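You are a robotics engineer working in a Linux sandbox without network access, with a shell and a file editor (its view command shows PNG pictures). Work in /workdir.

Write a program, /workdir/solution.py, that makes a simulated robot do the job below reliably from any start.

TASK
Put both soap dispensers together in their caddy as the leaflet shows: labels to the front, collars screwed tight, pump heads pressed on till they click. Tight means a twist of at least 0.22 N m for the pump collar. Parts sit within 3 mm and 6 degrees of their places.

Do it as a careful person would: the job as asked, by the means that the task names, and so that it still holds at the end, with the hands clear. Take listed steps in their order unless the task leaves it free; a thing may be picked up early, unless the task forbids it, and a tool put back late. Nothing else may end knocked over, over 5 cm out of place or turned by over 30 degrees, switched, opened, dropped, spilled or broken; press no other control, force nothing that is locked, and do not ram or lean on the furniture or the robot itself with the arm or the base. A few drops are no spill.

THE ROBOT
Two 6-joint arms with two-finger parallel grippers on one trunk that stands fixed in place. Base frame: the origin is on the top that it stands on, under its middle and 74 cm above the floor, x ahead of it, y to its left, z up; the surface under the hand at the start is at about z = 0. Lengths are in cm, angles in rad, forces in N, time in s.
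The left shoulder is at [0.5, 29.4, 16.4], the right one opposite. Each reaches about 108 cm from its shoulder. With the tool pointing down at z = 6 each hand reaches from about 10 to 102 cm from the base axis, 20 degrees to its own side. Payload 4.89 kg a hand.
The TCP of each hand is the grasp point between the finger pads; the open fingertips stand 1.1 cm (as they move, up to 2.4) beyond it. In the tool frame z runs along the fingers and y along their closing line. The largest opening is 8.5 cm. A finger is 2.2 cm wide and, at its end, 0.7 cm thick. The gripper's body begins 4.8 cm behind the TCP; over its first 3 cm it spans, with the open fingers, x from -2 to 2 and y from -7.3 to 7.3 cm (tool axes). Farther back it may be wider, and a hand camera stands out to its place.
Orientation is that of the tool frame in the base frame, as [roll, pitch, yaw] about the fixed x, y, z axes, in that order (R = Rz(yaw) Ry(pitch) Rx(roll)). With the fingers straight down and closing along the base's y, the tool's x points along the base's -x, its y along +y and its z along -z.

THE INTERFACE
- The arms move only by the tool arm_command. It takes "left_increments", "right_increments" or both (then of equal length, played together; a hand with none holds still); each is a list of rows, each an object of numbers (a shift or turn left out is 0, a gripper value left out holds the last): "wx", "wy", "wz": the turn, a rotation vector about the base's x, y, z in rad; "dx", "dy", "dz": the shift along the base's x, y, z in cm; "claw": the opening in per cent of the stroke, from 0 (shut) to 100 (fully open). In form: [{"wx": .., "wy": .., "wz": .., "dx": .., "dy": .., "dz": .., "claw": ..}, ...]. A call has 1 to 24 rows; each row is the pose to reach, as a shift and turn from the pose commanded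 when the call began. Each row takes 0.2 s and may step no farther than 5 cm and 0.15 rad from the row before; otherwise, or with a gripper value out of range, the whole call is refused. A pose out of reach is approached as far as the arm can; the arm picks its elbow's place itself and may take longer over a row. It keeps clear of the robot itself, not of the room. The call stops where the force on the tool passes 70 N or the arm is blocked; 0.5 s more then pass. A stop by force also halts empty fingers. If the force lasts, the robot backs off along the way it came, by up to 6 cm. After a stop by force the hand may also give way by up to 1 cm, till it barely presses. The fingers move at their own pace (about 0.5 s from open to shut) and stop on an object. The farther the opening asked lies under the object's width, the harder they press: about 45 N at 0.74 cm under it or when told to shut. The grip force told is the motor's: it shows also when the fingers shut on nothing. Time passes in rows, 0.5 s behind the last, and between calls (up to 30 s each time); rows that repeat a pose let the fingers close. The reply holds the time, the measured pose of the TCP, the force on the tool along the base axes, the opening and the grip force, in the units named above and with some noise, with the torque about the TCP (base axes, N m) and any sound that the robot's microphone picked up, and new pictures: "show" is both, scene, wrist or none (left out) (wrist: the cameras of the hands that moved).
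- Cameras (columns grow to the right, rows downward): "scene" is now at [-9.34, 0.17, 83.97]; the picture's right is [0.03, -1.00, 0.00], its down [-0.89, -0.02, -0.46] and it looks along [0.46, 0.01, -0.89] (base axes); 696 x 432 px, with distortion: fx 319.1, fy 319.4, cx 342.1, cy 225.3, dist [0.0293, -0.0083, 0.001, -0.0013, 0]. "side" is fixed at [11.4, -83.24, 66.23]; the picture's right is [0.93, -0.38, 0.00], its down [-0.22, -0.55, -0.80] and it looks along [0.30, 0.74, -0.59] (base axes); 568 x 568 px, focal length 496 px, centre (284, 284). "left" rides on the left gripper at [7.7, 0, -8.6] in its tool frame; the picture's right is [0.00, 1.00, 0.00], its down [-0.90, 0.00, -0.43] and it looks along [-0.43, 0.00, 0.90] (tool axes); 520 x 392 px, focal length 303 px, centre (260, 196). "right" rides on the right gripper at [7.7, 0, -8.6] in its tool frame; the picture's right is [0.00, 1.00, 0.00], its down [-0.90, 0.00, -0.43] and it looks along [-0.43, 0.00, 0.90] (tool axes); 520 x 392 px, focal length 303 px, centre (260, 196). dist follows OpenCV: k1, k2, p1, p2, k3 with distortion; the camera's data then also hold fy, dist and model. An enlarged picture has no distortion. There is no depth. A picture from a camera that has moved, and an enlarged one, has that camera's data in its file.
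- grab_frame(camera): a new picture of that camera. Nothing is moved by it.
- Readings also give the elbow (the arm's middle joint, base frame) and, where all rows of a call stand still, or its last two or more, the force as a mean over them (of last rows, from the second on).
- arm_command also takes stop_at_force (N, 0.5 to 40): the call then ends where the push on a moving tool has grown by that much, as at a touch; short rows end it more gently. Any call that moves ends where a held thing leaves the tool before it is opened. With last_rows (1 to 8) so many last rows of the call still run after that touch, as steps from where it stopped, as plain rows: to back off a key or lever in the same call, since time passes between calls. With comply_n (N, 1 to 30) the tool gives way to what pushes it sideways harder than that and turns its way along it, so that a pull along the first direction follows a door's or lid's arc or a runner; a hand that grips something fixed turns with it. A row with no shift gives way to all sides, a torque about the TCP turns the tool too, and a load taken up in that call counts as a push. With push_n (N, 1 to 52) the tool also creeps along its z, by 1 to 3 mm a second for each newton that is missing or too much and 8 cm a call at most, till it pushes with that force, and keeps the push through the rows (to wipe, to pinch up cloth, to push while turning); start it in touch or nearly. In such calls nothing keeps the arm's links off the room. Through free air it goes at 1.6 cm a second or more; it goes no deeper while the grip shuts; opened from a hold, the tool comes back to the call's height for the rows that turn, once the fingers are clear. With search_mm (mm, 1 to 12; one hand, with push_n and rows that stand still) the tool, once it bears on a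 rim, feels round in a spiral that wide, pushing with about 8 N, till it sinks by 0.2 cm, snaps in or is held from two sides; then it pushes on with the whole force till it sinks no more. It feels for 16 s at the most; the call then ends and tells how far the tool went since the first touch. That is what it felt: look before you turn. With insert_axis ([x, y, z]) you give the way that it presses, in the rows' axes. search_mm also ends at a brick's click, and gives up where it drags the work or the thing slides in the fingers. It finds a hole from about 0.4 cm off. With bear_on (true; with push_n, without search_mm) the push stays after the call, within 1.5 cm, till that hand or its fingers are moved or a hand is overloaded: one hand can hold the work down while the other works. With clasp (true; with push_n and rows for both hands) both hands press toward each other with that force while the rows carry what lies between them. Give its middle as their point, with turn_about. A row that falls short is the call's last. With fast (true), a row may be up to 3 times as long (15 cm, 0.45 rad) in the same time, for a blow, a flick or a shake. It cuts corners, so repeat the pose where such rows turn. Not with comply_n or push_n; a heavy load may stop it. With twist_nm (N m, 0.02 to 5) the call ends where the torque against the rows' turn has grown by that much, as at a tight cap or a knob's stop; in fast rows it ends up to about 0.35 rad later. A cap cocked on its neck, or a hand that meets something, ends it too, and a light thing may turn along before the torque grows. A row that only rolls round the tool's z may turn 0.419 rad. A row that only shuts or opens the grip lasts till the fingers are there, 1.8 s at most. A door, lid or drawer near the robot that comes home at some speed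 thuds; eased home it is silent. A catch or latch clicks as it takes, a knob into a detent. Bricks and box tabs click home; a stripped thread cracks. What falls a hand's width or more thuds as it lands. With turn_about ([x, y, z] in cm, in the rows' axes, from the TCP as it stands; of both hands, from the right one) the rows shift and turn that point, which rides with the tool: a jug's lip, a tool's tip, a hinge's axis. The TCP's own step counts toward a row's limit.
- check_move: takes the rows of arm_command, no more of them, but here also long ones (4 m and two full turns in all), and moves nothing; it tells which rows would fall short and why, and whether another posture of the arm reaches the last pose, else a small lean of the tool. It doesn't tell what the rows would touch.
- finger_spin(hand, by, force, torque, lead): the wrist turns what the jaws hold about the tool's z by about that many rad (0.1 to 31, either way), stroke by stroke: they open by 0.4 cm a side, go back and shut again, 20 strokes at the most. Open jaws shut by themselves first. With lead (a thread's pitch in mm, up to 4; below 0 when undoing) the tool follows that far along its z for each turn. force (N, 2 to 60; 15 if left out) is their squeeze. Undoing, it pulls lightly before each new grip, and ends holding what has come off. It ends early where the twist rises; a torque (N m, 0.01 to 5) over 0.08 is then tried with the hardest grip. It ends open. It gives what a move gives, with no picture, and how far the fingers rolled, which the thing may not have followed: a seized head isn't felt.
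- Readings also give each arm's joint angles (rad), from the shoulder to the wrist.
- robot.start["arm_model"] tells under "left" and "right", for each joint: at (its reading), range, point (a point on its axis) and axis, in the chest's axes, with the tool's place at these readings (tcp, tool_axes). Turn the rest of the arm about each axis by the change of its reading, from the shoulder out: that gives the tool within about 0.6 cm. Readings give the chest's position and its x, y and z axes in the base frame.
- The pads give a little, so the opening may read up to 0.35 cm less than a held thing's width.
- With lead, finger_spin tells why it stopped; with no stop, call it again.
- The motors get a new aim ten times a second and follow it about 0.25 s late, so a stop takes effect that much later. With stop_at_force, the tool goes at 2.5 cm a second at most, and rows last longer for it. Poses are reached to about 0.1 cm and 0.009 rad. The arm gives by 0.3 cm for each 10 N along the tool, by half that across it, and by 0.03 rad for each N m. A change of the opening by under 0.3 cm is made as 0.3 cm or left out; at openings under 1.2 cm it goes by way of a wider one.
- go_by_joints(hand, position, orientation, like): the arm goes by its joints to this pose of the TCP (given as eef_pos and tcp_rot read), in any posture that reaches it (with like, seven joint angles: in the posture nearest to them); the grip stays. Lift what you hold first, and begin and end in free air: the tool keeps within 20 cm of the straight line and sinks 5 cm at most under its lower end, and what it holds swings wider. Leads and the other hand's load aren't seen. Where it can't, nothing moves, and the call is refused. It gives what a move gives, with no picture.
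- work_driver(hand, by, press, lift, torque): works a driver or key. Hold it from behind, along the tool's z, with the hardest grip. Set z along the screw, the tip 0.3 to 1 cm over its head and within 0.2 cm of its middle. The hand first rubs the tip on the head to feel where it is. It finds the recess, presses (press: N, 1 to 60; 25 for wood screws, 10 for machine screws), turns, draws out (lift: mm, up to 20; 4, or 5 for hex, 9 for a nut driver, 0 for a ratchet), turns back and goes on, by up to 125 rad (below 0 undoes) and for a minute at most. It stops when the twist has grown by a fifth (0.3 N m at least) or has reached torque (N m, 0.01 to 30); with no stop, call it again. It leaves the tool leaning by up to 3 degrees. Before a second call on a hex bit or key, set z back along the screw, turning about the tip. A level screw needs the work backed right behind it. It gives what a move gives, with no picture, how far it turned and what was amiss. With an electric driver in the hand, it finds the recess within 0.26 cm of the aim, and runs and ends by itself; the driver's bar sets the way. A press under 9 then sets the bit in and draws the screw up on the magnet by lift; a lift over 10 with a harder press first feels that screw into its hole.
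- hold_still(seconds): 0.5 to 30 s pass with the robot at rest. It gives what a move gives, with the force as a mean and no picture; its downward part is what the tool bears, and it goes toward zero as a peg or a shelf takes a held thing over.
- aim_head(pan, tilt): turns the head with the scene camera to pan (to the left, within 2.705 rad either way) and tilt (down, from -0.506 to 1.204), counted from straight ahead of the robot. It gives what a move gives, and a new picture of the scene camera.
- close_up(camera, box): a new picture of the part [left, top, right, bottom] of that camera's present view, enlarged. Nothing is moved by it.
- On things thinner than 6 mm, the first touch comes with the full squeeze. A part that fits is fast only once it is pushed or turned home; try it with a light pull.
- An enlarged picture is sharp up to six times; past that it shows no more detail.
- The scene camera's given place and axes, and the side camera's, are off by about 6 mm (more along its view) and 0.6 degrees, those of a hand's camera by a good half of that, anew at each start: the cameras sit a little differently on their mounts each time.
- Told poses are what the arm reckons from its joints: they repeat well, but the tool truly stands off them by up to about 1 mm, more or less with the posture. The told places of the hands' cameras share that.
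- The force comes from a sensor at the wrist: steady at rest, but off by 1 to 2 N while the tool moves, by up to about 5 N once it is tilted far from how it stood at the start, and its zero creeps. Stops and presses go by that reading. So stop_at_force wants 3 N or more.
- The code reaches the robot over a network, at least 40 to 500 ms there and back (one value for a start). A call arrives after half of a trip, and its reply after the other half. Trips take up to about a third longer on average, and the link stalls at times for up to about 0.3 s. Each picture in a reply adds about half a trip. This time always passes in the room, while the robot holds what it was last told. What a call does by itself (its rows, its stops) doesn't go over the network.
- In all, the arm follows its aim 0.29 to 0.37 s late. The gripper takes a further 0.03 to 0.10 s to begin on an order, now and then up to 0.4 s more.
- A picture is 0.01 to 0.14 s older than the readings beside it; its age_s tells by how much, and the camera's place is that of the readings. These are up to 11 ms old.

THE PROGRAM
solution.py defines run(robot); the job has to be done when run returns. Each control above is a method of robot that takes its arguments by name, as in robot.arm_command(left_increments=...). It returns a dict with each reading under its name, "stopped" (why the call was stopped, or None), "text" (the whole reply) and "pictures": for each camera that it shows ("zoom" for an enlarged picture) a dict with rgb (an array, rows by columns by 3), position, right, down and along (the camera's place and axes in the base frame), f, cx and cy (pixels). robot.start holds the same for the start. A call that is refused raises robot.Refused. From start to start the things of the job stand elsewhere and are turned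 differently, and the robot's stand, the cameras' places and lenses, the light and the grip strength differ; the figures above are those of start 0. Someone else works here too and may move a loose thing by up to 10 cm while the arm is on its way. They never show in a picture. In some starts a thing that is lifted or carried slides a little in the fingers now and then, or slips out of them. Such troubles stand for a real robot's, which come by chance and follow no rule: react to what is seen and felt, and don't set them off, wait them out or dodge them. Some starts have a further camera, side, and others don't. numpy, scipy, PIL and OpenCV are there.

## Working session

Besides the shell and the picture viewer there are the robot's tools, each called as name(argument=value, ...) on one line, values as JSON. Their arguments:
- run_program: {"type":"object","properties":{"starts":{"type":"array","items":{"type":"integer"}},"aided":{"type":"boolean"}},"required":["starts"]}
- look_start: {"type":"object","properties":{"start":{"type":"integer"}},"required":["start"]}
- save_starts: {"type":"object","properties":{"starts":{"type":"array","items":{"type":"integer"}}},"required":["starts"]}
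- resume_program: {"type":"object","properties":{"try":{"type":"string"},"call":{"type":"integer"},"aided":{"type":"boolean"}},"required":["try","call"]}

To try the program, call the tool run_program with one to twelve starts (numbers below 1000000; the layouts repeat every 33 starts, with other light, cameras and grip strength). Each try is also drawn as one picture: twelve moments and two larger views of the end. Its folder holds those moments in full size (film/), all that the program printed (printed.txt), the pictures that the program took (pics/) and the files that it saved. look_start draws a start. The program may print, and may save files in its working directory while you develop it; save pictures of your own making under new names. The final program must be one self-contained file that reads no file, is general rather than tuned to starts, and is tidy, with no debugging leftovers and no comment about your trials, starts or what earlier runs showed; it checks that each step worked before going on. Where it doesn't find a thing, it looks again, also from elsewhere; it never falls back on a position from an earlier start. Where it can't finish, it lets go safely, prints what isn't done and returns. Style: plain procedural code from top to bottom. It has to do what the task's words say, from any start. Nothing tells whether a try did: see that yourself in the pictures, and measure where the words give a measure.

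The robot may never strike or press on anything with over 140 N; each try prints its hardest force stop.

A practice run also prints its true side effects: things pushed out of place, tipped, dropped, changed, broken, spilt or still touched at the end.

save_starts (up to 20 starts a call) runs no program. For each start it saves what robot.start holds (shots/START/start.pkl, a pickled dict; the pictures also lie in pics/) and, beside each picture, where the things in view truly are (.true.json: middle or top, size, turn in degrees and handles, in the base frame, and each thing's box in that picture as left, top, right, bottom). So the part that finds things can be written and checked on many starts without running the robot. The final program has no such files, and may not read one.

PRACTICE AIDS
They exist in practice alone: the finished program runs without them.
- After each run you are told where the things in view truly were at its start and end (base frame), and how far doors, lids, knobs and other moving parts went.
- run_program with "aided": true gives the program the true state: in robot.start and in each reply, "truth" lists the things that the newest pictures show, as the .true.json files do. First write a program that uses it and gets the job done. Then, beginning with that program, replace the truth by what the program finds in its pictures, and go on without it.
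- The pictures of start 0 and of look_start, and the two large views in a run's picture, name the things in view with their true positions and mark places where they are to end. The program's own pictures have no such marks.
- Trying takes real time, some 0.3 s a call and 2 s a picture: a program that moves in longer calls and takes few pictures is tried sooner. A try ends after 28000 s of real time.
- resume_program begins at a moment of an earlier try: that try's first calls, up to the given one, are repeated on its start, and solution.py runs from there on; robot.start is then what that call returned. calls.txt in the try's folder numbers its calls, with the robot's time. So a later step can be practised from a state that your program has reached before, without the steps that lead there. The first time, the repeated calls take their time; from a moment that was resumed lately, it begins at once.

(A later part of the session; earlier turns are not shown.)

```bash
cd /workdir && cat src/e_moves.py src/f_survey.py src/z_dev.py
```

```text
# ---------------------------------------------------------------- moving and looking

WIDEST = 8.5


class Setback(Exception):
    """A step didn't work."""


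def note(reply):
    """Takes in the robot's reply, and notices when the held part is gone."""
    S.reply = reply
    S.clicked |= 'heard: snap' in reply['text']
    part = S.held
    if part:
        part.pose = tool_pose(part.hand) @ part.grip
        if gap_of(part.hand) < part.gap - 0.25:
            S.held, S.things, S.outdated = None, all_but(part), True
            raise Setback(f'the {part.kind} slipped out of the fingers')


def play(hand, poses, gap=None, **options):
    """Leads the tool through the poses. False if it was stopped."""
    for first in range(0, len(poses), 20):
        now = tool_pose(hand)
        if not is_near(now, poses[first], 4.95, 0.149):
            return False
        rows = [dict(zip(('dx', 'dy', 'dz', 'wx', 'wy', 'wz'), np.r_[(pose - now)[:3, 3], turn_of(pose @ inverse(now))].tolist()))
                for pose in poses[first:first + 20]]
        if gap is not None:
            rows[0]['claw'] = gap / WIDEST * 100
        note(S.robot.arm_command(**{hand + '_increments': rows}, **options))
        if S.reply['stopped']:
            return False
    return True


def set_gap(hand, gap):
    play(hand, [tool_pose(hand)], max(gap, 0))


def glide(hand, goal, step=4.4):
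    """Goes straight through free air."""
    if not play(hand, straight(tool_pose(hand), goal, step)) or gap_between(tool_pose(hand), goal) > 0.7:
        raise Setback(f'the {hand} arm was held up')


def rise(hand, height):
    glide(hand, frame(height * Z) @ tool_pose(hand), 2.5)


def feel(hand, start, goal, force, step):
    """Goes from the start, where the tool nearly is, toward the goal, till the push has grown by the force."""
    return play(hand, [start, *straight(start, goal, step)], stop_at_force=force)


def follow(hand, goal, gap):
    """Takes the tool to the goal and the empty fingers to the gap. False if there is no clear way."""
    poses = route(hand, goal, gap, tool_pose(other_hand(hand)))
    if poses is None:
        return False
    if not play(hand, poses, None if is_holding(hand) else gap) or gap_between(tool_pose(hand), goal) > 1:
        S.arms[hand].barred += list(postures(hand, goal[None])[0]) * bool(S.reply['stopped'])
        raise Setback(f'the {hand} arm was held up on its way')
    return True


def parkings(hand):
    """Poses that keep the hand out of the way, each with the shoulder turned elsewhere; the one that it has comes first."""
    poses = [frame((x, y if hand == 'left' else -y, z)) @ DOWNWARD for x, y, z in ((40, 46, 42), (41, 28, 54), (35, 10, 60), (20, 4, 60))]
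    return sorted(poses, key=lambda pose: gap_between(tool_pose(hand), pose) > 1.5)


def park(hand, poses):
    return any(gap_between(tool_pose(hand), pose) < 1.5 or follow(hand, pose, WIDEST) for pose in poses)


def travel(hand, goal, gap=WIDEST):
    """Takes the tool to the goal, with the other hand parked where it leaves room. False if there is no clear way."""
    for pose in parkings(other_hand(hand)):
        if route(hand, goal, gap, pose) and park(other_hand(hand), [pose]):
            S.busy = hand
            return follow(hand, goal, gap)
    return False


def reach_one(hands, poses, penalties=0):
    """Takes one of the hands to the handiest of the poses, and gives that hand and the pose's index."""
    costs = np.array([effort(hand, poses, WIDEST, all_but(S.held)) + penalties + 0.5 * (hand != S.busy) for hand in hands])
    for which, index in zip(*np.unravel_index(np.argsort(costs, None)[:12], costs.shape)):
        if np.isfinite(costs[which, index]) and travel(hands[which], poses[index]):
            return hands[which], index
    raise Setback('no clear way was found')


def camera_at(hand, eye, target, down):
    """The tool pose that has the camera at the eye, looking at the target with the picture's down toward that side."""
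    along = unit(np.subtract(target, eye))
    right = unit(np.cross(down, along))
    return frame_from_axes(eye, [right, np.cross(along, right), along]) @ inverse(S.mount[hand])


def look(hand, point=None, size=None):
    """A view from the hand's camera: all of it, or so many cm round the point, enlarged."""
    if point is None:
        return make_view(hand, S.robot.grab_frame(camera=hand)['pictures'][hand], gap_of(hand))
    lens = S.robot.start['pictures'][hand]
    whole = np.array(lens['rgb'].shape[1::-1])
    local = apply(inverse(tool_pose(hand) @ S.mount[hand] @ S.correction[hand]), point)
    half = whole / 2 * np.clip(size * lens['f'] / local[2] / whole[1], 0.2, 1)
    centre = (local[:2] / local[2] * lens['f'] + (lens['cx'], lens['cy'])).clip(half, whole - half)
    box = [int(round(bound)) for bound in (*(centre - half), *(centre + half))]
    return make_view(hand, S.robot.close_up(camera=hand, box=box)['pictures']['zoom'], gap_of(hand))


# ---------------------------------------------------------------- surveying the bench

LOOKOUTS = {'left': [((48, 22), (34, 42)), ((31, 15), (25, 30)), ((38, 4), (36, 6)), ((42, 46), (42, 48))],
            'right': [((32, -12), (32, -12)), ((42, -27), (39, -27)), ((42, -44), (42, -44))]}
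FURTHER_LOOKOUTS = {'left': [((26, 8), (14, 14)), ((36, 52), (20, 58)), ((56, 36), (58, 40))],
                    'right': [((26, -14), (14, -16)), ((52, -34), (56, -34))]}
NEAREST_BOARD = (31, -30, 0)            # the walls are reckoned from the pump board; from here till it is found
STOCK = {'green bottle': 1, 'amber bottle': 1, 'insert': 2, 'head': 2, 'collar': 2, 'seal': 2, 'sleeve': 2}


def is_fitted(thing):
    return any(thing is part for part in fitted_parts())


def loose(*kinds):
    return [thing for thing in of_kind(*kinds) if not is_fitted(thing) and thing is not S.held]


def overview(hand):
    """Wide views of the hand's side of the bench; with each further search they are more, and from other places."""
    views = []
    offset = 4 * min(S.searches, 1) * np.array([np.cos(2.4 * S.searches), np.sin(2.4 * S.searches)])
    for eye, target in LOOKOUTS[hand] + (FURTHER_LOOKOUTS[hand] if S.fruitless else []):
        pose = camera_at(hand, (*(eye + offset), 46), (*target, 0), X)
        if np.isfinite(effort(hand, pose, WIDEST, all_but(S.held))[0]) and travel(hand, pose):
            views.append(look(hand))
    return views


def fitted_parts():
    return [part for stack in S.stacks.values() for part in stack.values()]


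def move_caddy(pose):
    """What is fitted in the caddy moves with it."""
    caddy = of_kind('caddy')[0]
    for part in fitted_parts():
        part.pose = pose @ inverse(caddy.pose) @ part.pose
    caddy.pose = pose


def place_fixture(kind, views):
    """Finds a piece of furniture, or finds it again. True if it shows."""
    known = next(iter(of_kind(kind)), None)
    others, found = all_but(known, *of_kind('unknown')), []
    if known:
        found.append(make_thing(kind, known.pose))
        seen_in = sights(middle_of(known), known.shape.radius + 1.5, views, others)
        fit(found[0], seen_in, LEVEL, 0.2)
        refit(found[0], seen_in, (1.5, 1.5, 0), LEVEL)
    if not known or found[0].score < 0.25:
        found.append(find_fixture(kind, views, [thing for thing in others if not is_fitted(thing)]))
    best = max(found, key=lambda thing: thing.score)
    if not known and (best.score > 0.2 or kind == 'basket'):
        S.things.append(best)
    elif best.score > 0.2:
        if kind == 'caddy':
            move_caddy(best.pose)
        known.pose = best.pose
    return best.score > 0.2


def calibrate(hand):
    """Measures the hand camera's place on the caddy, seen from above at several wrist angles."""
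    for caddy in of_kind('caddy'):
        above, views = frame(caddy.pose[:3, 3]), []
        for y, z, yaw in ((0, 32, 0), (-9 if hand == 'right' or above[1, 3] > 6 else 9, 26, 0), (0, 22, 0), (0, 22, 90), (0, 22, -90)):
            if travel(hand, above @ frame((0, y, z)) @ turned(Z, yaw) @ DOWNWARD):
                views.append(look(hand, middle_of(caddy), 20))
        others = all_but(caddy, *of_kind('unknown'))
        scores = fit_mount(hand, caddy, sights(middle_of(caddy), 11, views, others)) if len(views) > 3 else [0]
        if min(scores) > max(0.25, 0.7 * max(scores)):
            S.calibrated.add(hand)
        else:
            S.correction[hand] = np.eye(4)


def survey():
    """Looks over the whole bench and finds the furniture and the loose parts anew."""
    S.things = all_but(*[part for part in loose(*STOCK) if not is_aloft(part.shape, part.pose)], *of_kind('unknown'))
    if not of_kind('leaflet') or (len(of_kind(*POCKETS)) < 2 and not S.fruitless):
        S.things.append(make_thing('unknown', np.eye(4)))
    views = overview('right')
    if not of_kind('pump board') and place_fixture('pump board', views):
        of_kind('walls')[0].pose = frame(of_kind('pump board')[0].pose[:3, 3])
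    views += overview('left')
    for hand in HANDS:
        if hand not in S.calibrated and place_fixture('caddy', views):
            calibrate(hand)
    for kind in FIXTURES:
        place_fixture(kind, views)
    S.searches += 1
    if len(S.calibrated) < 2 or not of_kind('leaflet') or not of_kind('pump board'):
        S.fruitless = True
        raise Setback('the caddy, the pump board or the leaflet was not found')
    S.things, S.spares, S.views, S.outdated = all_but(*of_kind('unknown')), [], views, False
    for kind, total in STOCK.items():
        count = total - len(of_kind(kind))
        found = [thing for thing in find_parts(kind, views, count) if thing.score > 0.13] if count else []
        S.things += found[:count]
        S.spares += found[count:count + 2]


def next_part(kind, near):
    """The loose part of that kind to go for: one that lies at the given place, or else the one that was seen best."""
    for _ in range(4):
        spares = [thing for thing in S.spares if thing.kind == kind]
        if spares and not loose(kind):
            S.things.append(spares[0])
            S.spares = [thing for thing in S.spares if thing is not spares[0]]
        if loose(kind) and not S.outdated:
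            S.fruitless = False
            return max(loose(kind), key=lambda part: part.score - 0.2 * len(part.tried) + (gap_between(part.pose, near) < 4))
        survey()
        S.fruitless = True
    raise Setback(f'no {kind} was found')


# ================================================================ development only
import sys, os, time, pickle, traceback, builtins, re
np.set_printoptions(precision=2, suppress=True, linewidth=200)
D = SimpleNamespace(n=0, truth={}, shots=0, log=open('log.txt', 'w', buffering=1), t0=time.process_time(), w0=time.time(), fails=0)
RESUME = None
MAXFAIL, MAXTIME = 4, 1500
NAMES = {'soap caddy': 'caddy', 'hand soap bottle': 'amber bottle', 'dish soap bottle': 'green bottle', 'neck seal': 'seal', 'pump insert': 'insert',
         'pump collar': 'collar', 'stem sleeve': 'sleeve', 'pump head': 'head', 'linen basket': 'basket', 'leaflet': 'leaflet',
         'bottle board': 'bottle board', 'pump board': 'pump board'}
def log(*a): builtins.print(*a, file=D.log)
def print(*a):
    log('##', *a)
    if 'is fitted' not in str(a) and 'put together' not in str(a):
        builtins.print(*a); D.fails += 1
        if D.fails >= MAXFAIL or S.reply['clock'] > MAXTIME: raise SystemError('given up')
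def chain():
    f, out = sys._getframe(2), []
    while f and f.f_code.co_name not in ('persist', '_run'):
        if not f.f_code.co_name.startswith(('<', '_')) and f.f_code.co_name not in ('play', 'follow'): out.append(f.f_code.co_name)
        f = f.f_back
    return '<'.join(out[:4])
class Proxy:
    def __init__(self, robot): self.r, self.start, self.Refused = robot, robot.start, robot.Refused
    def __getattr__(self, name):
        def _call(**k):
            D.n += 1
            try: r = getattr(self.r, name)(**k)
            except self.r.Refused as e:
                log(D.n, 'REFUSED', name, chain(), e); raise
            hand = k.get('hand') or k.get('camera') or ('left' if 'left_increments' in k else 'right')
            opts = {a: b for a, b in k.items() if 'increments' not in a and a not in ('hand', 'camera', 'box')}
            if r.get('truth') and r.get('pictures'): D.truth = r['truth']
            if hand + '_eef_pos' in r:
                T = frame(r[hand + '_eef_pos'], Rotation.from_euler('xyz', r[hand + '_tcp_rot']).as_rotvec())
                extra = [l for l in r['text'].split('\n') if not re.match(r'(clock|left_|right_|chest|head pan|stopped|left joints allow|right joints allow|hardest press|stops so far|$)', l)]
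                log(f"{D.n} {r['clock']:.0f}s {hand[0].upper()} {chain()} n{len(k.get(hand + '_increments', []))} {opts or ''} p{T[:3, 3]} tilt{angle_between(T[:3, 2], -Z):.0f} "
                    f"yaw{(yaw_of(T)) % 360 - 180:.0f} gap{r[hand + '_finger_gap']:.2f} g{r[hand + '_grip_force']:.0f} F{np.array(r[hand + '_contact_force']).round(1)}",
                    ('STOP ' + r['stopped'].replace('the force on the tool changed by as much as was asked', 'touch').split('; the commanded')[0]) if r.get('stopped') else '', ' | '.join(extra)[:400])
            else: log(D.n, hand[0].upper(), name, chain())
            return r
        return _call
def true_of(thing):
    c = [t for t in (D.truth.values() if isinstance(D.truth, dict) else D.truth) if NAMES.get(t['name']) == thing.kind]
    if not c: return ''
    t = min(c, key=lambda t: np.linalg.norm(middle_of(thing) - t['centre']))
    m = apply(thing.pose, (0, 0, thing.shape.middle[2])) if thing.kind == 'head' and 0 else middle_of(thing)
    return f" err{m - t['centre']} truetilt{t.get('tilt') or 0} dyaw{(yaw_of(thing.pose) - t['yaw'] + 90 + 180) % 360 - 180:.0f}"
def told(thing): return f"{thing.kind} {thing.score:.2f} at{thing.pose[:3, 3]} tilt{tilt_of(thing.pose):.1f} yaw{yaw_of(thing.pose):.0f}" + true_of(thing)
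def shot(view, things, name):
    im = (255 * (view.rgb / 255.) ** 0.7).astype('u1').copy()
    for t in things:
        e = outline(t.shape, t.pose, eye_pose(view)[:3, 3], planes_in([view.fingers, *all_but(t)]), 200, True)
        for u, v in project(view, apply(t.pose, e.point)):
            if 0 <= u < im.shape[1] - 1 and 0 <= v < im.shape[0] - 1: im[int(round(v)), int(round(u))] = (0, 255, 0)
    os.makedirs('d', exist_ok=True)
    cv2.imwrite(f'd/{D.n:04d}_{name}.jpg', im[::-1, ::-1, ::-1], [cv2.IMWRITE_JPEG_QUALITY, 88])
def after(name):
    def _deco(post):
        old = globals()[name]
        def _new(*a, **k):
            try:
                out = old(*a, **k)
            except Setback:
                post(None, *a, **k); raise
            post(out, *a, **k)
            return out
        _new.__name__ = name
        globals()[name] = _new
    return _deco
_make_view = make_view
def make_view(hand, picture, gap):
    v = _make_view(hand, picture, gap); v.rgb = picture['rgb']; D.view = v
    os.makedirs('k', exist_ok=True)
    keep = {k: picture[k] for k in ('position', 'right', 'down', 'along', 'f', 'cx', 'cy')}
    pickle.dump(dict(keep, jpg=cv2.imencode('.png', picture['rgb'])[1], hand=hand, gap=gap, truth=D.truth, why=chain(), mount=S.mount, correction=dict(S.correction),
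                     things=[(t.kind, t.pose.copy(), t.score, is_fitted(t), t is S.held) for t in S.things]), open(f'k/{D.n:04d}.pkl', 'wb'))
    return v
@after('survey')
def _(out):
    for t in S.things + S.spares:
        if t.shape.point.size: log('   ', 'spare' if any(t is s for s in S.spares) else '', told(t))
    log('    cpu', round(time.process_time() - D.t0), 'corr', {h: np.r_[c[:3, 3], np.degrees(turn_of(c))] for h, c in S.correction.items()})
    for i, v in enumerate(S.views): shot(v, [t for t in S.things if t.shape.point.size], f'survey{i}')
@after('recognise')
def _(out, part, views): log('    recognise', told(part)); shot(views[-1], [part], 'rec_' + part.kind[:5])
@after('face_label')
def _(out, bottle, views): log('    label', out, label_signs(bottle, views), told(bottle))
@after('check_grip')
def _(out):
    p = S.held
    if p: log('    grip', p.grip[:3, 3], 'axis', p.grip[:3, 2], told(p)); shot(D.view, [p], 'grip_' + p.kind[:5])
@after('sight_seat')
def _(out, hand, step, pocket):
    g = [of_kind('caddy')[0]] + ([S.stacks[pocket][SEATS[step].guide]] if SEATS[step].guide else [])
    log('    seat', out, D.scores[-2:], *map(told, g)); shot(D.view, g, 'seat_' + step)
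D.scores = []
@after('refit')
def _(out, *a): D.scores.append(round(float(out), 2))
@after('is_home')
def _(out, part, step, pocket): log('    home', out, (part.pose - seat_of(step, pocket))[:3, 3], told(part)); shot(D.view, [part], 'home_' + step)
@after('fit_mount')
def _(out, hand, *a): log('    mount', hand, np.round(out, 2))
@after('plan_grasps')
def _(out, part, seat):
    if out: log('    plan', len(out), f'{out[0].hand} cost{out[0].cost:.1f} gap{out[0].gap:.1f} direct{out[0].direct} p{out[0].tool[:3, 3]} z{out[0].tool[:3, 2]} y{out[0].tool[:3, 1]}')
_persist = persist
def persist(action, *a):
    if RESUME and action is survey and not D.__dict__.get('skipped'):
        D.skipped = True; return True
    D.begun, D.fails = True, 0
    log('=====', action.__name__, open_jobs()[:1], 'call', D.n, 'cpu', round(time.process_time() - D.t0), 'real', round(time.time() - D.w0))
    os.makedirs('st', exist_ok=True)
    pickle.dump({k: v for k, v in vars(S).items() if k not in ('robot', 'views', 'reply')} | {'start': dict(S.robot.start), 'last': dict(S.reply)}, open(f'st/{D.n:04d}.pkl', 'wb'))
    return _persist(action, *a)
_run, _begin = run, begin
def begin(robot):
    if not RESUME: return _begin(robot)
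    saved = pickle.load(open(RESUME, 'rb')); now = robot.start if 'left_eef_pos' in robot.start else saved['last']; saved.pop('last', 0); robot.start = saved.pop('start')
    vars(S).update(saved); S.robot, S.reply, S.views = robot, now, []
    D.n = int(os.path.basename(RESUME)[:4])
    for t in S.things + S.spares: t.shape = SHAPES[t.kind]
def run(robot):
    try: _run(Proxy(robot))
    except SystemError: log('GIVEN UP')
    except Exception: log(traceback.format_exc()); builtins.print(traceback.format_exc()[-200:])
    log('cpu', round(time.process_time() - D.t0))
```

```bash
cd /workdir && cat src/g_handle.py src/h_steps.py
```

```text
# ---------------------------------------------------------------- picking up and setting down

def holding(width, height, bite, squeeze, spins, lean):
    """width: between the pads. height: where they pinch the part. bite: how far the fingertips reach past that.
    squeeze: how far under the width they are told to close. spins: the angles about its axis at which it can be held.
    lean: how far the tool may lean from that axis when the part is put on its seat."""
    return SimpleNamespace(width=width, height=height, bite=bite, squeeze=squeeze, spins=spins, lean=lean)


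ALL_ROUND, SQUARE = range(0, 360, 15), range(0, 360, 90)
HOLDS = {'amber bottle': holding(5.4, 7.0, 1.5, 1.0, SQUARE, 30), 'green bottle': holding(5.4, 7.0, 1.5, 1.0, SQUARE, 30),
         'seal': holding(2.78, 0.71, 0.3, 0.55, ALL_ROUND, 15), 'insert': holding(0.77, 11.8, 1.25, 0.77, ALL_ROUND, 75),
         'collar': holding(3.5, 1.0, 0.7, 0.7, ALL_ROUND, 15), 'sleeve': holding(1.5, 0.6, 0.35, 0.6, ALL_ROUND, 15),
         'head': holding(2.6, 1.6, 0.75, 1.0, (0, 180, 25, -25, 155, 205), 15)}


def recognise(part, views):
    """Finds the part's pose in close views. If it isn't there, it is struck off."""
    lowest, believed = lowest_of(part), part.score > 0.25
    settle(part, sights_of(part, views), 0.3)
    if part.score < 0.4 or tilt_of(part.pose) > 1:
        reach = 3.5 if part.kind in POCKETS else 1.2
        rival = identify(part.kind, middle_of(part), views, TILTS[part.kind], reach, all_but(part), lowest if lowest > 5 else None)
        if rival.score > part.score + 0.05:
            part.pose, part.score = rival.pose, rival.score
    if part.score < 0.22:
        S.things = all_but(part)
        S.outdated |= believed
        raise Setback(f'the {part.kind} is not where it was seen')


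def face_label(bottle, views):
    """Turns the bottle's frame so that its front is the side most likely to bear the label. True if that side is certain."""
    signs = label_signs(bottle, views)
    bottle.pose = bottle.pose @ turned(Z, 90 * np.argmax(signs + (0.1, 0, 0, 0)))
    return signs.max() > 0.8 or np.sort(signs)[-2] < -0.8


def inspect(bottle):
    """Looks at the bottle from two or three sides, for its pose and its label."""
    views = []
    for count in (1, 2, 3):
        middle = middle_of(bottle)
        ways = [turned(Z, heading)[:3, :3] @ turned(Y, slope)[:3, 2] for heading in range(0, 360, 30) for slope in (25, 40)]
        unseen = [(bottle.pose @ turned(Z, 90 * side))[:3, 0] for side in np.flatnonzero(np.abs(label_signs(bottle, S.views + views)) < 0.8)]
        gains = [sum(way @ normal > 0.35 for normal in unseen)
                 + min([angle_between(way, eye_pose(view)[:3, 3] - middle) for view in views] + [45]) / 10 for way in ways]
        poses = [camera_at('left', middle + 33 * way, middle, down) for way in ways for down in (X, Y, -Y, -X)]
        hand, _ = reach_one(HANDS, poses, penalties=-np.repeat(gains, 4))
        views.append(look(hand, middle, 22))
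        if count > 1:
            recognise(bottle, views)
            if face_label(bottle, views):
                break
    return views


def grips_on(part, leans):
    """Tool poses that hold the part, each with its lean from the part's axis."""
    hold, pose, grips = HOLDS[part.kind], part.pose, []
    if hold.spins is ALL_ROUND and 1 < tilt_of(pose) < 179:
        pose = pose @ turned(Z, np.degrees(np.arctan2(pose[2, 1], pose[2, 0])))
    tip, pinch = fingertip(hold.width), apply(pose, hold.height * Z)
    for spin, lean in itertools.product(hold.spins, leans):
        tool = pose @ frame(hold.height * Z) @ turned(Z, spin) @ turned(Y, lean) @ DOWNWARD @ frame((hold.bite - tip) * Z)
        for lift in (0, 0.2, 0.4, 0.6) if lean and part.kind not in POCKETS else [0]:
            lifted = frame(lift * unit(Z - tool[2, 1] * tool[:3, 1])) @ tool
            x, _, z = apply(inverse(lifted), pinch)
            if tool[2, 2] < -0.35 and z < tip - 0.15 and abs(x) + z < tip + 0.45:
                grips.append((lifted, lean, lift))
    return grips


def plan_grasps(part, seat):
    """Ways to take the part, the best first: along its axis if that can be done and suits its seat, else at a lean."""
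    hold = HOLDS[part.kind]
    stand_off = 9 if part.kind in POCKETS else 6
    others = all_but(part)
    for leans in ([0], range(-135, 136, 15)):
        plans = []
        for play_room in (2.0, 1.0) if part.kind in POCKETS else (1.4, 0.7):
            gap, grips = hold.width + play_room, grips_on(part, leans)
            if not grips:
                continue
            tools, lean, lift = map(np.array, zip(*grips))
            free = (tool_room(tools, gap, S.things) > SNUG) & (tool_room(tools, hold.width, others) > SNUG)
            tools, lean, lift = tools[free], lean[free], lift[free]
            if not free.any():
                continue
            hovers = tools @ frame(-stand_off * Z)
            neighbours = tool_room(tools, gap, [thing for thing in others if thing.kind not in BOARDS], floor=-9)
            slope = np.degrees(np.arccos(-tools[:, 2, 2].clip(-1, 1)))
            cost = 2 * (1.2 - neighbours).clip(0) + 2 * lift - play_room + (slope / 30) ** 2 + (lean / 30) ** 2
            for tried in part.tried:
                cost += 3 * (np.abs(tools[:, :3, 1] @ tried[:3, 1]) > 0.9)
            for hand in HANDS:
                total = cost + (effort(hand, tools, gap, others) + effort(hand, hovers, gap, S.things)) / 2 + 0.5 * (hand != S.busy)
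                onward = np.where(np.abs(lean) <= hold.lean, 0, np.inf)
                if hold.spins is not ALL_ROUND:
                    onward += effort(hand, seat @ inverse(part.pose) @ tools, gap, all_but(part, *of_kind('caddy'))) / 2
                total += np.minimum(onward, 7) if lean.any() else onward
                plans += [SimpleNamespace(cost=total[i], hand=hand, tool=tools[i], hover=hovers[i], gap=gap, direct=np.isfinite(onward[i]))
                          for i in np.flatnonzero(np.isfinite(total))]
        if plans:
            return sorted(plans, key=lambda plan: plan.cost)
    part.tried.append(np.eye(4))
    raise Setback(f'the {part.kind} cannot be reached')


def unlike(plans):
    """The plans without those that are much like a better one."""
    kept = []
    for plan in plans:
        if all(plan.hand != other.hand or np.trace(plan.tool[:3, :3] @ other.tool[:3, :3].T) < 2.7 for other in kept):
            kept.append(plan)
    return kept


def take_hold(hand, part):
    """Closes the fingers on the part and checks that they have it."""
    hold = HOLDS[part.kind]
    set_gap(hand, hold.width - hold.squeeze)
    if abs(gap_of(hand) - hold.width + 0.1) > 0.3:
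        raise Setback(f'the fingers missed the {part.kind}')
    part.hand, part.gap, part.grip = hand, gap_of(hand), inverse(tool_pose(hand)) @ part.pose
    S.held = part


def grasp(part, seat):
    """Looks closely and takes hold of the part; it is held direct if that grip will do for putting it on its seat."""
    views = inspect(part) if part.kind in POCKETS else []
    for count in range(4):
        plans = plan_grasps(part, seat)
        plan = next((plan for plan in plans if plan.hand == S.busy and is_near(tool_pose(plan.hand), plan.hover, 3, 0.4)), None)
        if count and plan and (count > 1 or plan.cost < plans[0].cost + 1.5):
            break
        plan = next((plan for plan in unlike(plans)[:12] if travel(plan.hand, plan.hover, plan.gap)), None)
        if plan is None:
            raise Setback(f'no clear way to the {part.kind} was found')
        views.append(look(plan.hand, middle_of(part), 2 * part.shape.radius + 3.5))
        if part.kind in POCKETS and score_of(part, sights_of(part, views[-1:])) < 0.15:
            views = views[-1:]
        recognise(part, views)
        if part.kind in POCKETS:
            face_label(part, views)
    else:
        raise Setback(f'the pose of the {part.kind} stays unclear')
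    hand = plan.hand
    part.tried.append(plan.tool)
    play(hand, straight(tool_pose(hand), plan.hover), plan.gap)
    feel(hand, plan.hover, plan.tool, 8, 0.5)
    if gap_between(tool_pose(hand), plan.tool) > 0.25:
        raise Setback(f'the fingers met something on their way to the {part.kind}')
    take_hold(hand, part)
    part.tried, part.direct = [], plan.direct


def lift(part):
    """Lifts the part off its peg or out of its rack, then draws back the way that the hand came."""
    upright = tilt_of(part.pose) < 10
    rise(part.hand, 13 if upright and part.kind == 'insert' else 3.2 if upright and part.kind in POCKETS else 1)
    glide(part.hand, tool_pose(part.hand) @ frame(-4 * Z), 2.5)


def check_grip():
    """Looks at the held part: it may have slid or turned between the pads."""
    part, hand = S.held, S.held.hand
    view = look(hand, middle_of(part), 2 * part.shape.radius + 3)
    tool, slide = view.fingers.pose, min(2.5, part.shape.radius)
    give = np.array([0.02 if part.kind in POCKETS else 0.08, 0.05, 0.05, 0.001, 0.004, 0.03 if part.kind == 'head' else 0.001])
    part.pose = tool @ part.grip
    seen_in = sights_of(part, [view], slide)
    fit(part, seen_in, give, 0.1, tool[:3, :3])
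    refit(part, seen_in, (0, 0, slide), give * (1, 1, 3, 1, 1, 1), tool[:3, :3])
    refit(part, seen_in, (slide / 2, 0, slide), (0.5, 0.05, 0.5, 0.002, 0.1, give[5]), tool[:3, :3])
    part.grip = inverse(tool) @ part.pose
    part.pose = tool_pose(hand) @ part.grip


def let_go(hand):
    S.held = None
    set_gap(hand, min(gap_of(hand) + 1.2, WIDEST))


def free_spots(count):
    """Open places on the bare bench top, handy to both arms and to the caddy."""
    spots = grid(np.arange(18, 50, 3), np.arange(-30, 46, 3), [0.5])
    room = room_among(all_but(S.held), spots, 0, 8.0)
    from_bases = np.min([np.hypot(*(spots - arm.points[0]).T[:2]) for arm in S.arms.values()], axis=0)
    cost = np.hypot(*(spots - middle_of(of_kind('caddy')[0])).T[:2]) / 10 - room + (36 - from_bases).clip(0)
    best = [i for i in np.argsort(cost) if room[i] > 0.6 * S.held.shape.radius + 1.5]
    return spots[best[:count]] - 0.5 * Z


def set_down():
    """Puts the held part on a free place, as near to upright as the hand can turn it."""
    part, hand = S.held, S.held.hand
    check_grip()
    axis = part.grip[:3, 2]
    upright = np.degrees(np.arctan2(axis[0], -axis[2])) if part.kind != 'insert' else 0
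    balls, goals, costs = gripper_balls(round(part.gap, 1)), [], []
    for spot, heading, most in itertools.product(free_spots(14), range(0, 360, 30), (70, 55, 40)):
        lean = np.clip(upright, -most, most)
        if most == 70 or lean != upright:
            turn = turned(Z, heading) @ turned(Y, lean) @ DOWNWARD
            goal = resting(part.shape, turn @ part.grip, spot, 0) @ inverse(part.grip)
            goals.append(raised(goal, balls, 0.2))
            costs.append(abs(upright - lean) / 5 + len(goals) / 100)
    goals = frame(0.3 * Z) @ np.array(goals)
    costs = np.array(costs) + (effort(hand, goals, WIDEST, all_but(part)) + effort(hand, goals @ frame(-6 * Z), WIDEST, all_but(part))) / 2
    _, index = reach_one([hand], frame(3 * Z) @ goals, penalties=costs)
    feel(hand, frame(3 * Z) @ goals[index], frame(-0.4 * Z) @ goals[index], 4, 0.25)
    let_go(hand)
    glide(hand, tool_pose(hand) @ frame(-6 * Z), 2.5)


# ---------------------------------------------------------------- putting the dispensers together

def seating(height, entry, rest, slack, guide):
    """height: of the part's foot over the bench when it is home. entry: how much higher it may first touch.
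    rest: how much higher it is when the hand has lowered it. slack: within so much of that, it is surely on its seat.
    guide: the part by which the hand aims."""
    return SimpleNamespace(height=height, entry=entry, rest=rest, slack=slack, guide=guide)


SEATS = {'bottle': seating(CADDY_FLOOR, 2.8, 0, 1.5, None), 'seal': seating(11.5, 0.6, 0.15, 0.25, 'bottle'),
         'insert': seating(2.3, 10.0, 0, 1.5, 'seal'), 'collar': seating(10.8, 4.9, 0.9, 0.4, 'insert'),
         'sleeve': seating(12.8, 2.9, 0, 1.2, 'insert'), 'head': seating(14.55, 1.15, 0.65, 0.25, 'insert')}
TIGHT = 0.22
FAINT = 0.15


def seat_of(step, pocket):
    """The pose of that step's part when it is home."""
    seat = of_kind('caddy')[0].pose @ frame((0, POCKETS[pocket], SEATS[step].height))
    if SEATS[step].guide:
        seat[:2, 3] = S.stacks[pocket][SEATS[step].guide].pose[:2, 3]
    return seat


def seek_caddy(hand):
    """Looks for the caddy from high above the place where it last stood."""
    place = middle_of(of_kind('caddy')[0])
    poses = [camera_at(hand, place + (0, y, 44), place, X) for y in (-9, 9)]
    if not place_fixture('caddy', [look(hand) for pose in poses if travel(hand, pose)]):
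        raise Setback('the caddy was not found')


def sight_seat(hand, step, pocket):
    """Measures where the caddy and the part that takes the next one stand. False if the caddy doesn't show where it was."""
    caddy, stack = of_kind('caddy')[0], S.stacks[pocket]
    seen_in = sights_of(caddy, [look(hand, middle_of(caddy), 22)])
    found = make_thing('caddy', caddy.pose)
    fit(found, seen_in, LEVEL, 0.15)
    if refit(found, seen_in, (1.5, 1.5, 0), LEVEL) < 0.2:
        return False
    move_caddy(found.pose)
    if SEATS[step].guide:
        guide = stack[SEATS[step].guide]
        seen_in = sights_of(guide, [look(hand, apply(guide.pose, (guide.shape.height - 1) * Z), 9)])
        found, give = make_thing(guide.kind, guide.pose), (0.3, 0.3, 0.01, 0.0005, 0.0005, 0.005)
        fit(found, seen_in, give, 0.1)
        if refit(found, seen_in, (0.5, 0.5, 0), give) > FAINT:
            guide.pose[:2, 3] = found.pose[:2, 3] + found.pose[:2, 2] * guide.shape.height
        elif guide is list(stack.values())[-1]:
            stack.popitem()
            raise Setback(f'the {guide.kind} no longer shows on its seat')
    return True


def excess(part, step):
    """How much higher the part is than the hand should be able to lower it."""
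    return part.pose[2, 3] - SEATS[step].height - SEATS[step].rest


def put_on(step, pocket):
    """Lowers the held part onto its seat, or onto the thread or catch above it."""
    part, hand, seat = S.held, S.held.hand, SEATS[step]
    spins = ALL_ROUND if HOLDS[part.kind].spins is ALL_ROUND else [0]
    for attempt in range(3):
        goals = np.array([seat_of(step, pocket) @ turned(Z, spin) @ inverse(part.grip) for spin in spins])
        costs = effort(hand, goals, WIDEST, all_but(part, of_kind('caddy')[0], *S.stacks[pocket].values()))
        hovers = [frame((seat.entry + 7) * Z + 2 * side * goal[:3, 1]) @ goal for goal in goals for side in (1, -1)]
        _, index = reach_one([hand], hovers, penalties=np.repeat(costs, 2))
        check_grip()
        if not sight_seat(hand, step, pocket):
            seek_caddy(other_hand(hand))
            continue
        goal = seat_of(step, pocket) @ turned(Z, spins[index // 2]) @ inverse(part.grip)
        above, bottom = frame((seat.entry + 0.7) * Z) @ goal, frame((seat.rest - 0.2) * Z) @ goal
        glide(hand, frame(2 * Z) @ above)
        glide(hand, above)
        feel(hand, above, bottom, 5, 0.3 if step == 'insert' else 0.15)
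        if excess(part, step) > 0.25:
            check_grip()
        if 0.25 < excess(part, step) < seat.slack:
            feel(hand, tool_pose(hand), bottom, 5, 0.15)
        elif excess(part, step) > seat.slack and attempt:
            play(hand, [tool_pose(hand)] * 2, push_n=9, search_mm=3, insert_axis=[0, 0, -1])
        if excess(part, step) < seat.slack:
            return
        rise(hand, seat.entry + 2 - seat.rest - excess(part, step))
    raise Setback(f'the {part.kind} does not go onto its seat')


def tighten(hand, collar, seat):
    """Screws the collar down, then proves the twist with the hardest grip."""
    hold, start = HOLDS['collar'], tool_pose(hand)
    square = frame(np.r_[collar.pose[:2, 3], seat[2, 3] + hold.height - hold.bite + fingertip(hold.width)])
    square = square @ turned(Z, yaw_of(start) + 180) @ DOWNWARD
    upper = frame((collar.pose[2, 3] - seat[2, 3]) * Z) @ square
    S.held = None
    if gap_between(start, upper) > 0.2 or angle_between(start[:3, 2], -Z) > 1.5:
        set_gap(hand, hold.width + 1.2)
        glide(hand, upper)
    for _ in range(3):
        note(S.robot.finger_spin(hand=hand, by=25, force=20, torque=TIGHT + 0.08, lead=3))
        set_gap(hand, hold.width + 1.2)
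        glide(hand, frame(0.2 * Z) @ square)
        set_gap(hand, 0)
        gripped = tool_pose(hand)
        if gap_of(hand) < hold.width - 0.4:
            break
        play(hand, [gripped @ turned(Z, 0.7 * k) for k in range(1, 21)], twist_nm=TIGHT + 0.05)
        if 'torque' in (S.reply['stopped'] or ''):
            return
    raise Setback('the collar does not come tight')


def press_home(hand, head, seat):
    """Turns the nozzle to the front and pushes the head onto the stem till it clicks. True if it is on."""
    facing = nudged(head.pose, 0, Z * turn_of(seat @ inverse(head.pose)), head.pose[:3, 3])
    if angle_between(head.pose[:3, 0], facing[:3, 0]) > 2:
        glide(hand, facing @ inverse(head.grip))
    home = frame((seat[2, 3] - head.pose[2, 3]) * Z) @ tool_pose(hand)
    for force in (22, 32):
        if not S.clicked:
            feel(hand, tool_pose(hand), frame(-0.035 * force * Z) @ home, force, 0.08)
    play(hand, straight(tool_pose(hand), home))
    check_grip()
    return S.clicked or head.pose[2, 3] < seat[2, 3] + 0.2


def is_home(part, step, pocket):
    """Looks at the part that was just let go, a second time if need be, and tells whether it sits where and as it should."""
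    hand, seat = S.busy, seat_of(step, pocket)
    aim, size = (apply(seat, 12 * Z), 9) if step == 'insert' else (apply(seat, part.shape.middle), 2 * part.shape.radius + 3)
    for bearings in ((0, 15, -15) if step == 'bottle' else (), (35, -35, 55, -55)):
        if bearings:
            fronts = [seat @ turned(Z, bearing) @ frame((8, 0, 22 - seat[2, 3])) @ turned(Z, 180) @ DOWNWARD for bearing in bearings]
            reach_one([hand], fronts, penalties=np.abs(bearings) / 15)
        view, part.pose = look(hand, aim, size), seat
        seen_in = sights_of(part, [view])
        fit(part, seen_in, (0.3, 0.3, 0.02, 0.002, 0.002, 0.1), 0.15)
        refit(part, seen_in, (0.7, 0.7, 0.7), (0.2, 0.2, 0.1, 0.03, 0.03, 0.1))
        if step == 'bottle':
            face_label(part, [view])
        askew = np.degrees(np.linalg.norm(turn_of(part.pose @ inverse(seat)))) if step in ('bottle', 'head') else tilt_of(part.pose)
        if part.score > FAINT and gap_between(part.pose, seat) < 0.5 and askew < (4 if step == 'head' else 7):
            return True
    return False


def fetch(kind, step, pocket):
    """Gets the step's part into a hand, upright. True if the hand has taken it on the stem, where it was left before."""
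    for _ in range(4):
        if S.held:
            set_down()
        part = next_part(kind, seat_of(step, pocket))
        grasp(part, seat_of(step, pocket))
        if SEATS[step].guide == 'insert' and np.hypot(*(part.pose - seat_of(step, pocket))[:2, 3]) < 0.5 and excess(part, step) < 0.5:
            return True
        lift(part)
        if part.direct:
            return False
    raise Setback(f'the {kind} could not be stood upright')


def open_jobs():
    """The steps still to do, in the leaflet's order. The bottle in hand goes first; one that gives trouble waits for the other."""
    pockets = sorted(S.stacks, key=lambda pocket: -1 if S.held and S.held.kind == pocket else S.attempts['bottle', pocket] // 3)
    return [(step, pocket) for step in SEATS for pocket in pockets if step not in S.stacks[pocket]]


def install():
    """Fetches the part for the next step, fits it and checks it."""
    step, pocket = open_jobs()[0]
    kind, S.clicked = pocket if step == 'bottle' else step, False
    S.attempts[step, pocket] += 1
    if (S.held and S.held.kind == kind and S.held.direct) or not fetch(kind, step, pocket):
        put_on(step, pocket)
    part, hand, seat = S.held, S.held.hand, seat_of(step, pocket)
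    if step == 'collar':
        tighten(hand, part, seat)
    pressed = step != 'head' or press_home(hand, part, seat)
    let_go(hand)
    rise(hand, 6)
    if not (is_home(part, step, pocket) and pressed):
        raise Setback(f'the {kind} does not sit as it should')
    part.pose = frame(np.r_[(part.pose - seat)[:2, 3], 0]) @ seat
    S.stacks[pocket][step] = part
    print(f'{S.reply["clock"]:.0f} s: the {step} is fitted ({pocket})')


def back_off():
    """After a setback: the hand lets go unless it carries a part, and draws back if it is down among the things."""
    hand = S.busy
    if not S.held and S.reply[hand + '_grip_force'] > 3:
        let_go(hand)
    if room_among(all_but(S.held), tool_pose(hand)[None, :3, 3], 0, 5.0)[0] < 4 or tool_pose(hand)[2, 3] < 8:
        play(hand, straight(tool_pose(hand), tool_pose(hand) @ frame(-6 * Z), 2.5))


def persist(action, *arguments):
    """Tries the action till it works, a few times at most."""
    for attempt in range(8):
        try:
            if attempt:
                back_off()
            action(*arguments)
            return True
        except (Setback, S.robot.Refused) as setback:
            print(f'{S.reply["clock"]:.0f} s: {setback}')
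    return False


def begin(robot):
    S.robot, S.reply, S.held, S.busy, S.clicked = robot, robot.start, None, 'left', False
    S.arms = {hand: make_arm(hand) for hand in HANDS}
    S.mount = {hand: inverse(tool_pose(hand)) @ camera_pose(robot.start['pictures'][hand]) for hand in HANDS}
    S.correction, S.calibrated = {hand: np.eye(4) for hand in HANDS}, set()
    S.things = [make_thing('arm base', frame((*arm.points[0, :2], 0))) for arm in S.arms.values()]
    S.things += [make_thing('mast', np.eye(4)), make_thing('walls', frame(NEAREST_BOARD))]
    S.stacks, S.attempts = {pocket: {} for pocket in POCKETS}, collections.Counter()
    S.spares, S.views, S.searches, S.outdated, S.fruitless = [], [], 0, True, False


def run(robot):
    begin(robot)
    if persist(survey):
        for bottle in sorted(of_kind(*POCKETS), key=lambda bottle: gap_between(bottle.pose, of_kind('caddy')[0].pose)):
            S.stacks[bottle.kind] = S.stacks.pop(bottle.kind)
        while open_jobs() and sum(S.attempts.values()) < 60 and persist(install):
            pass
    if open_jobs():
        persist(back_off)
    if S.held:
        persist(set_down)
    for hand in (S.busy, other_hand(S.busy)):
        persist(park, hand, parkings(hand))
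    undone = ', '.join(f'{step} ({pocket})' for step, pocket in open_jobs())
    print(f'Not done: {undone}' if undone else 'Both dispensers are put together.')
```

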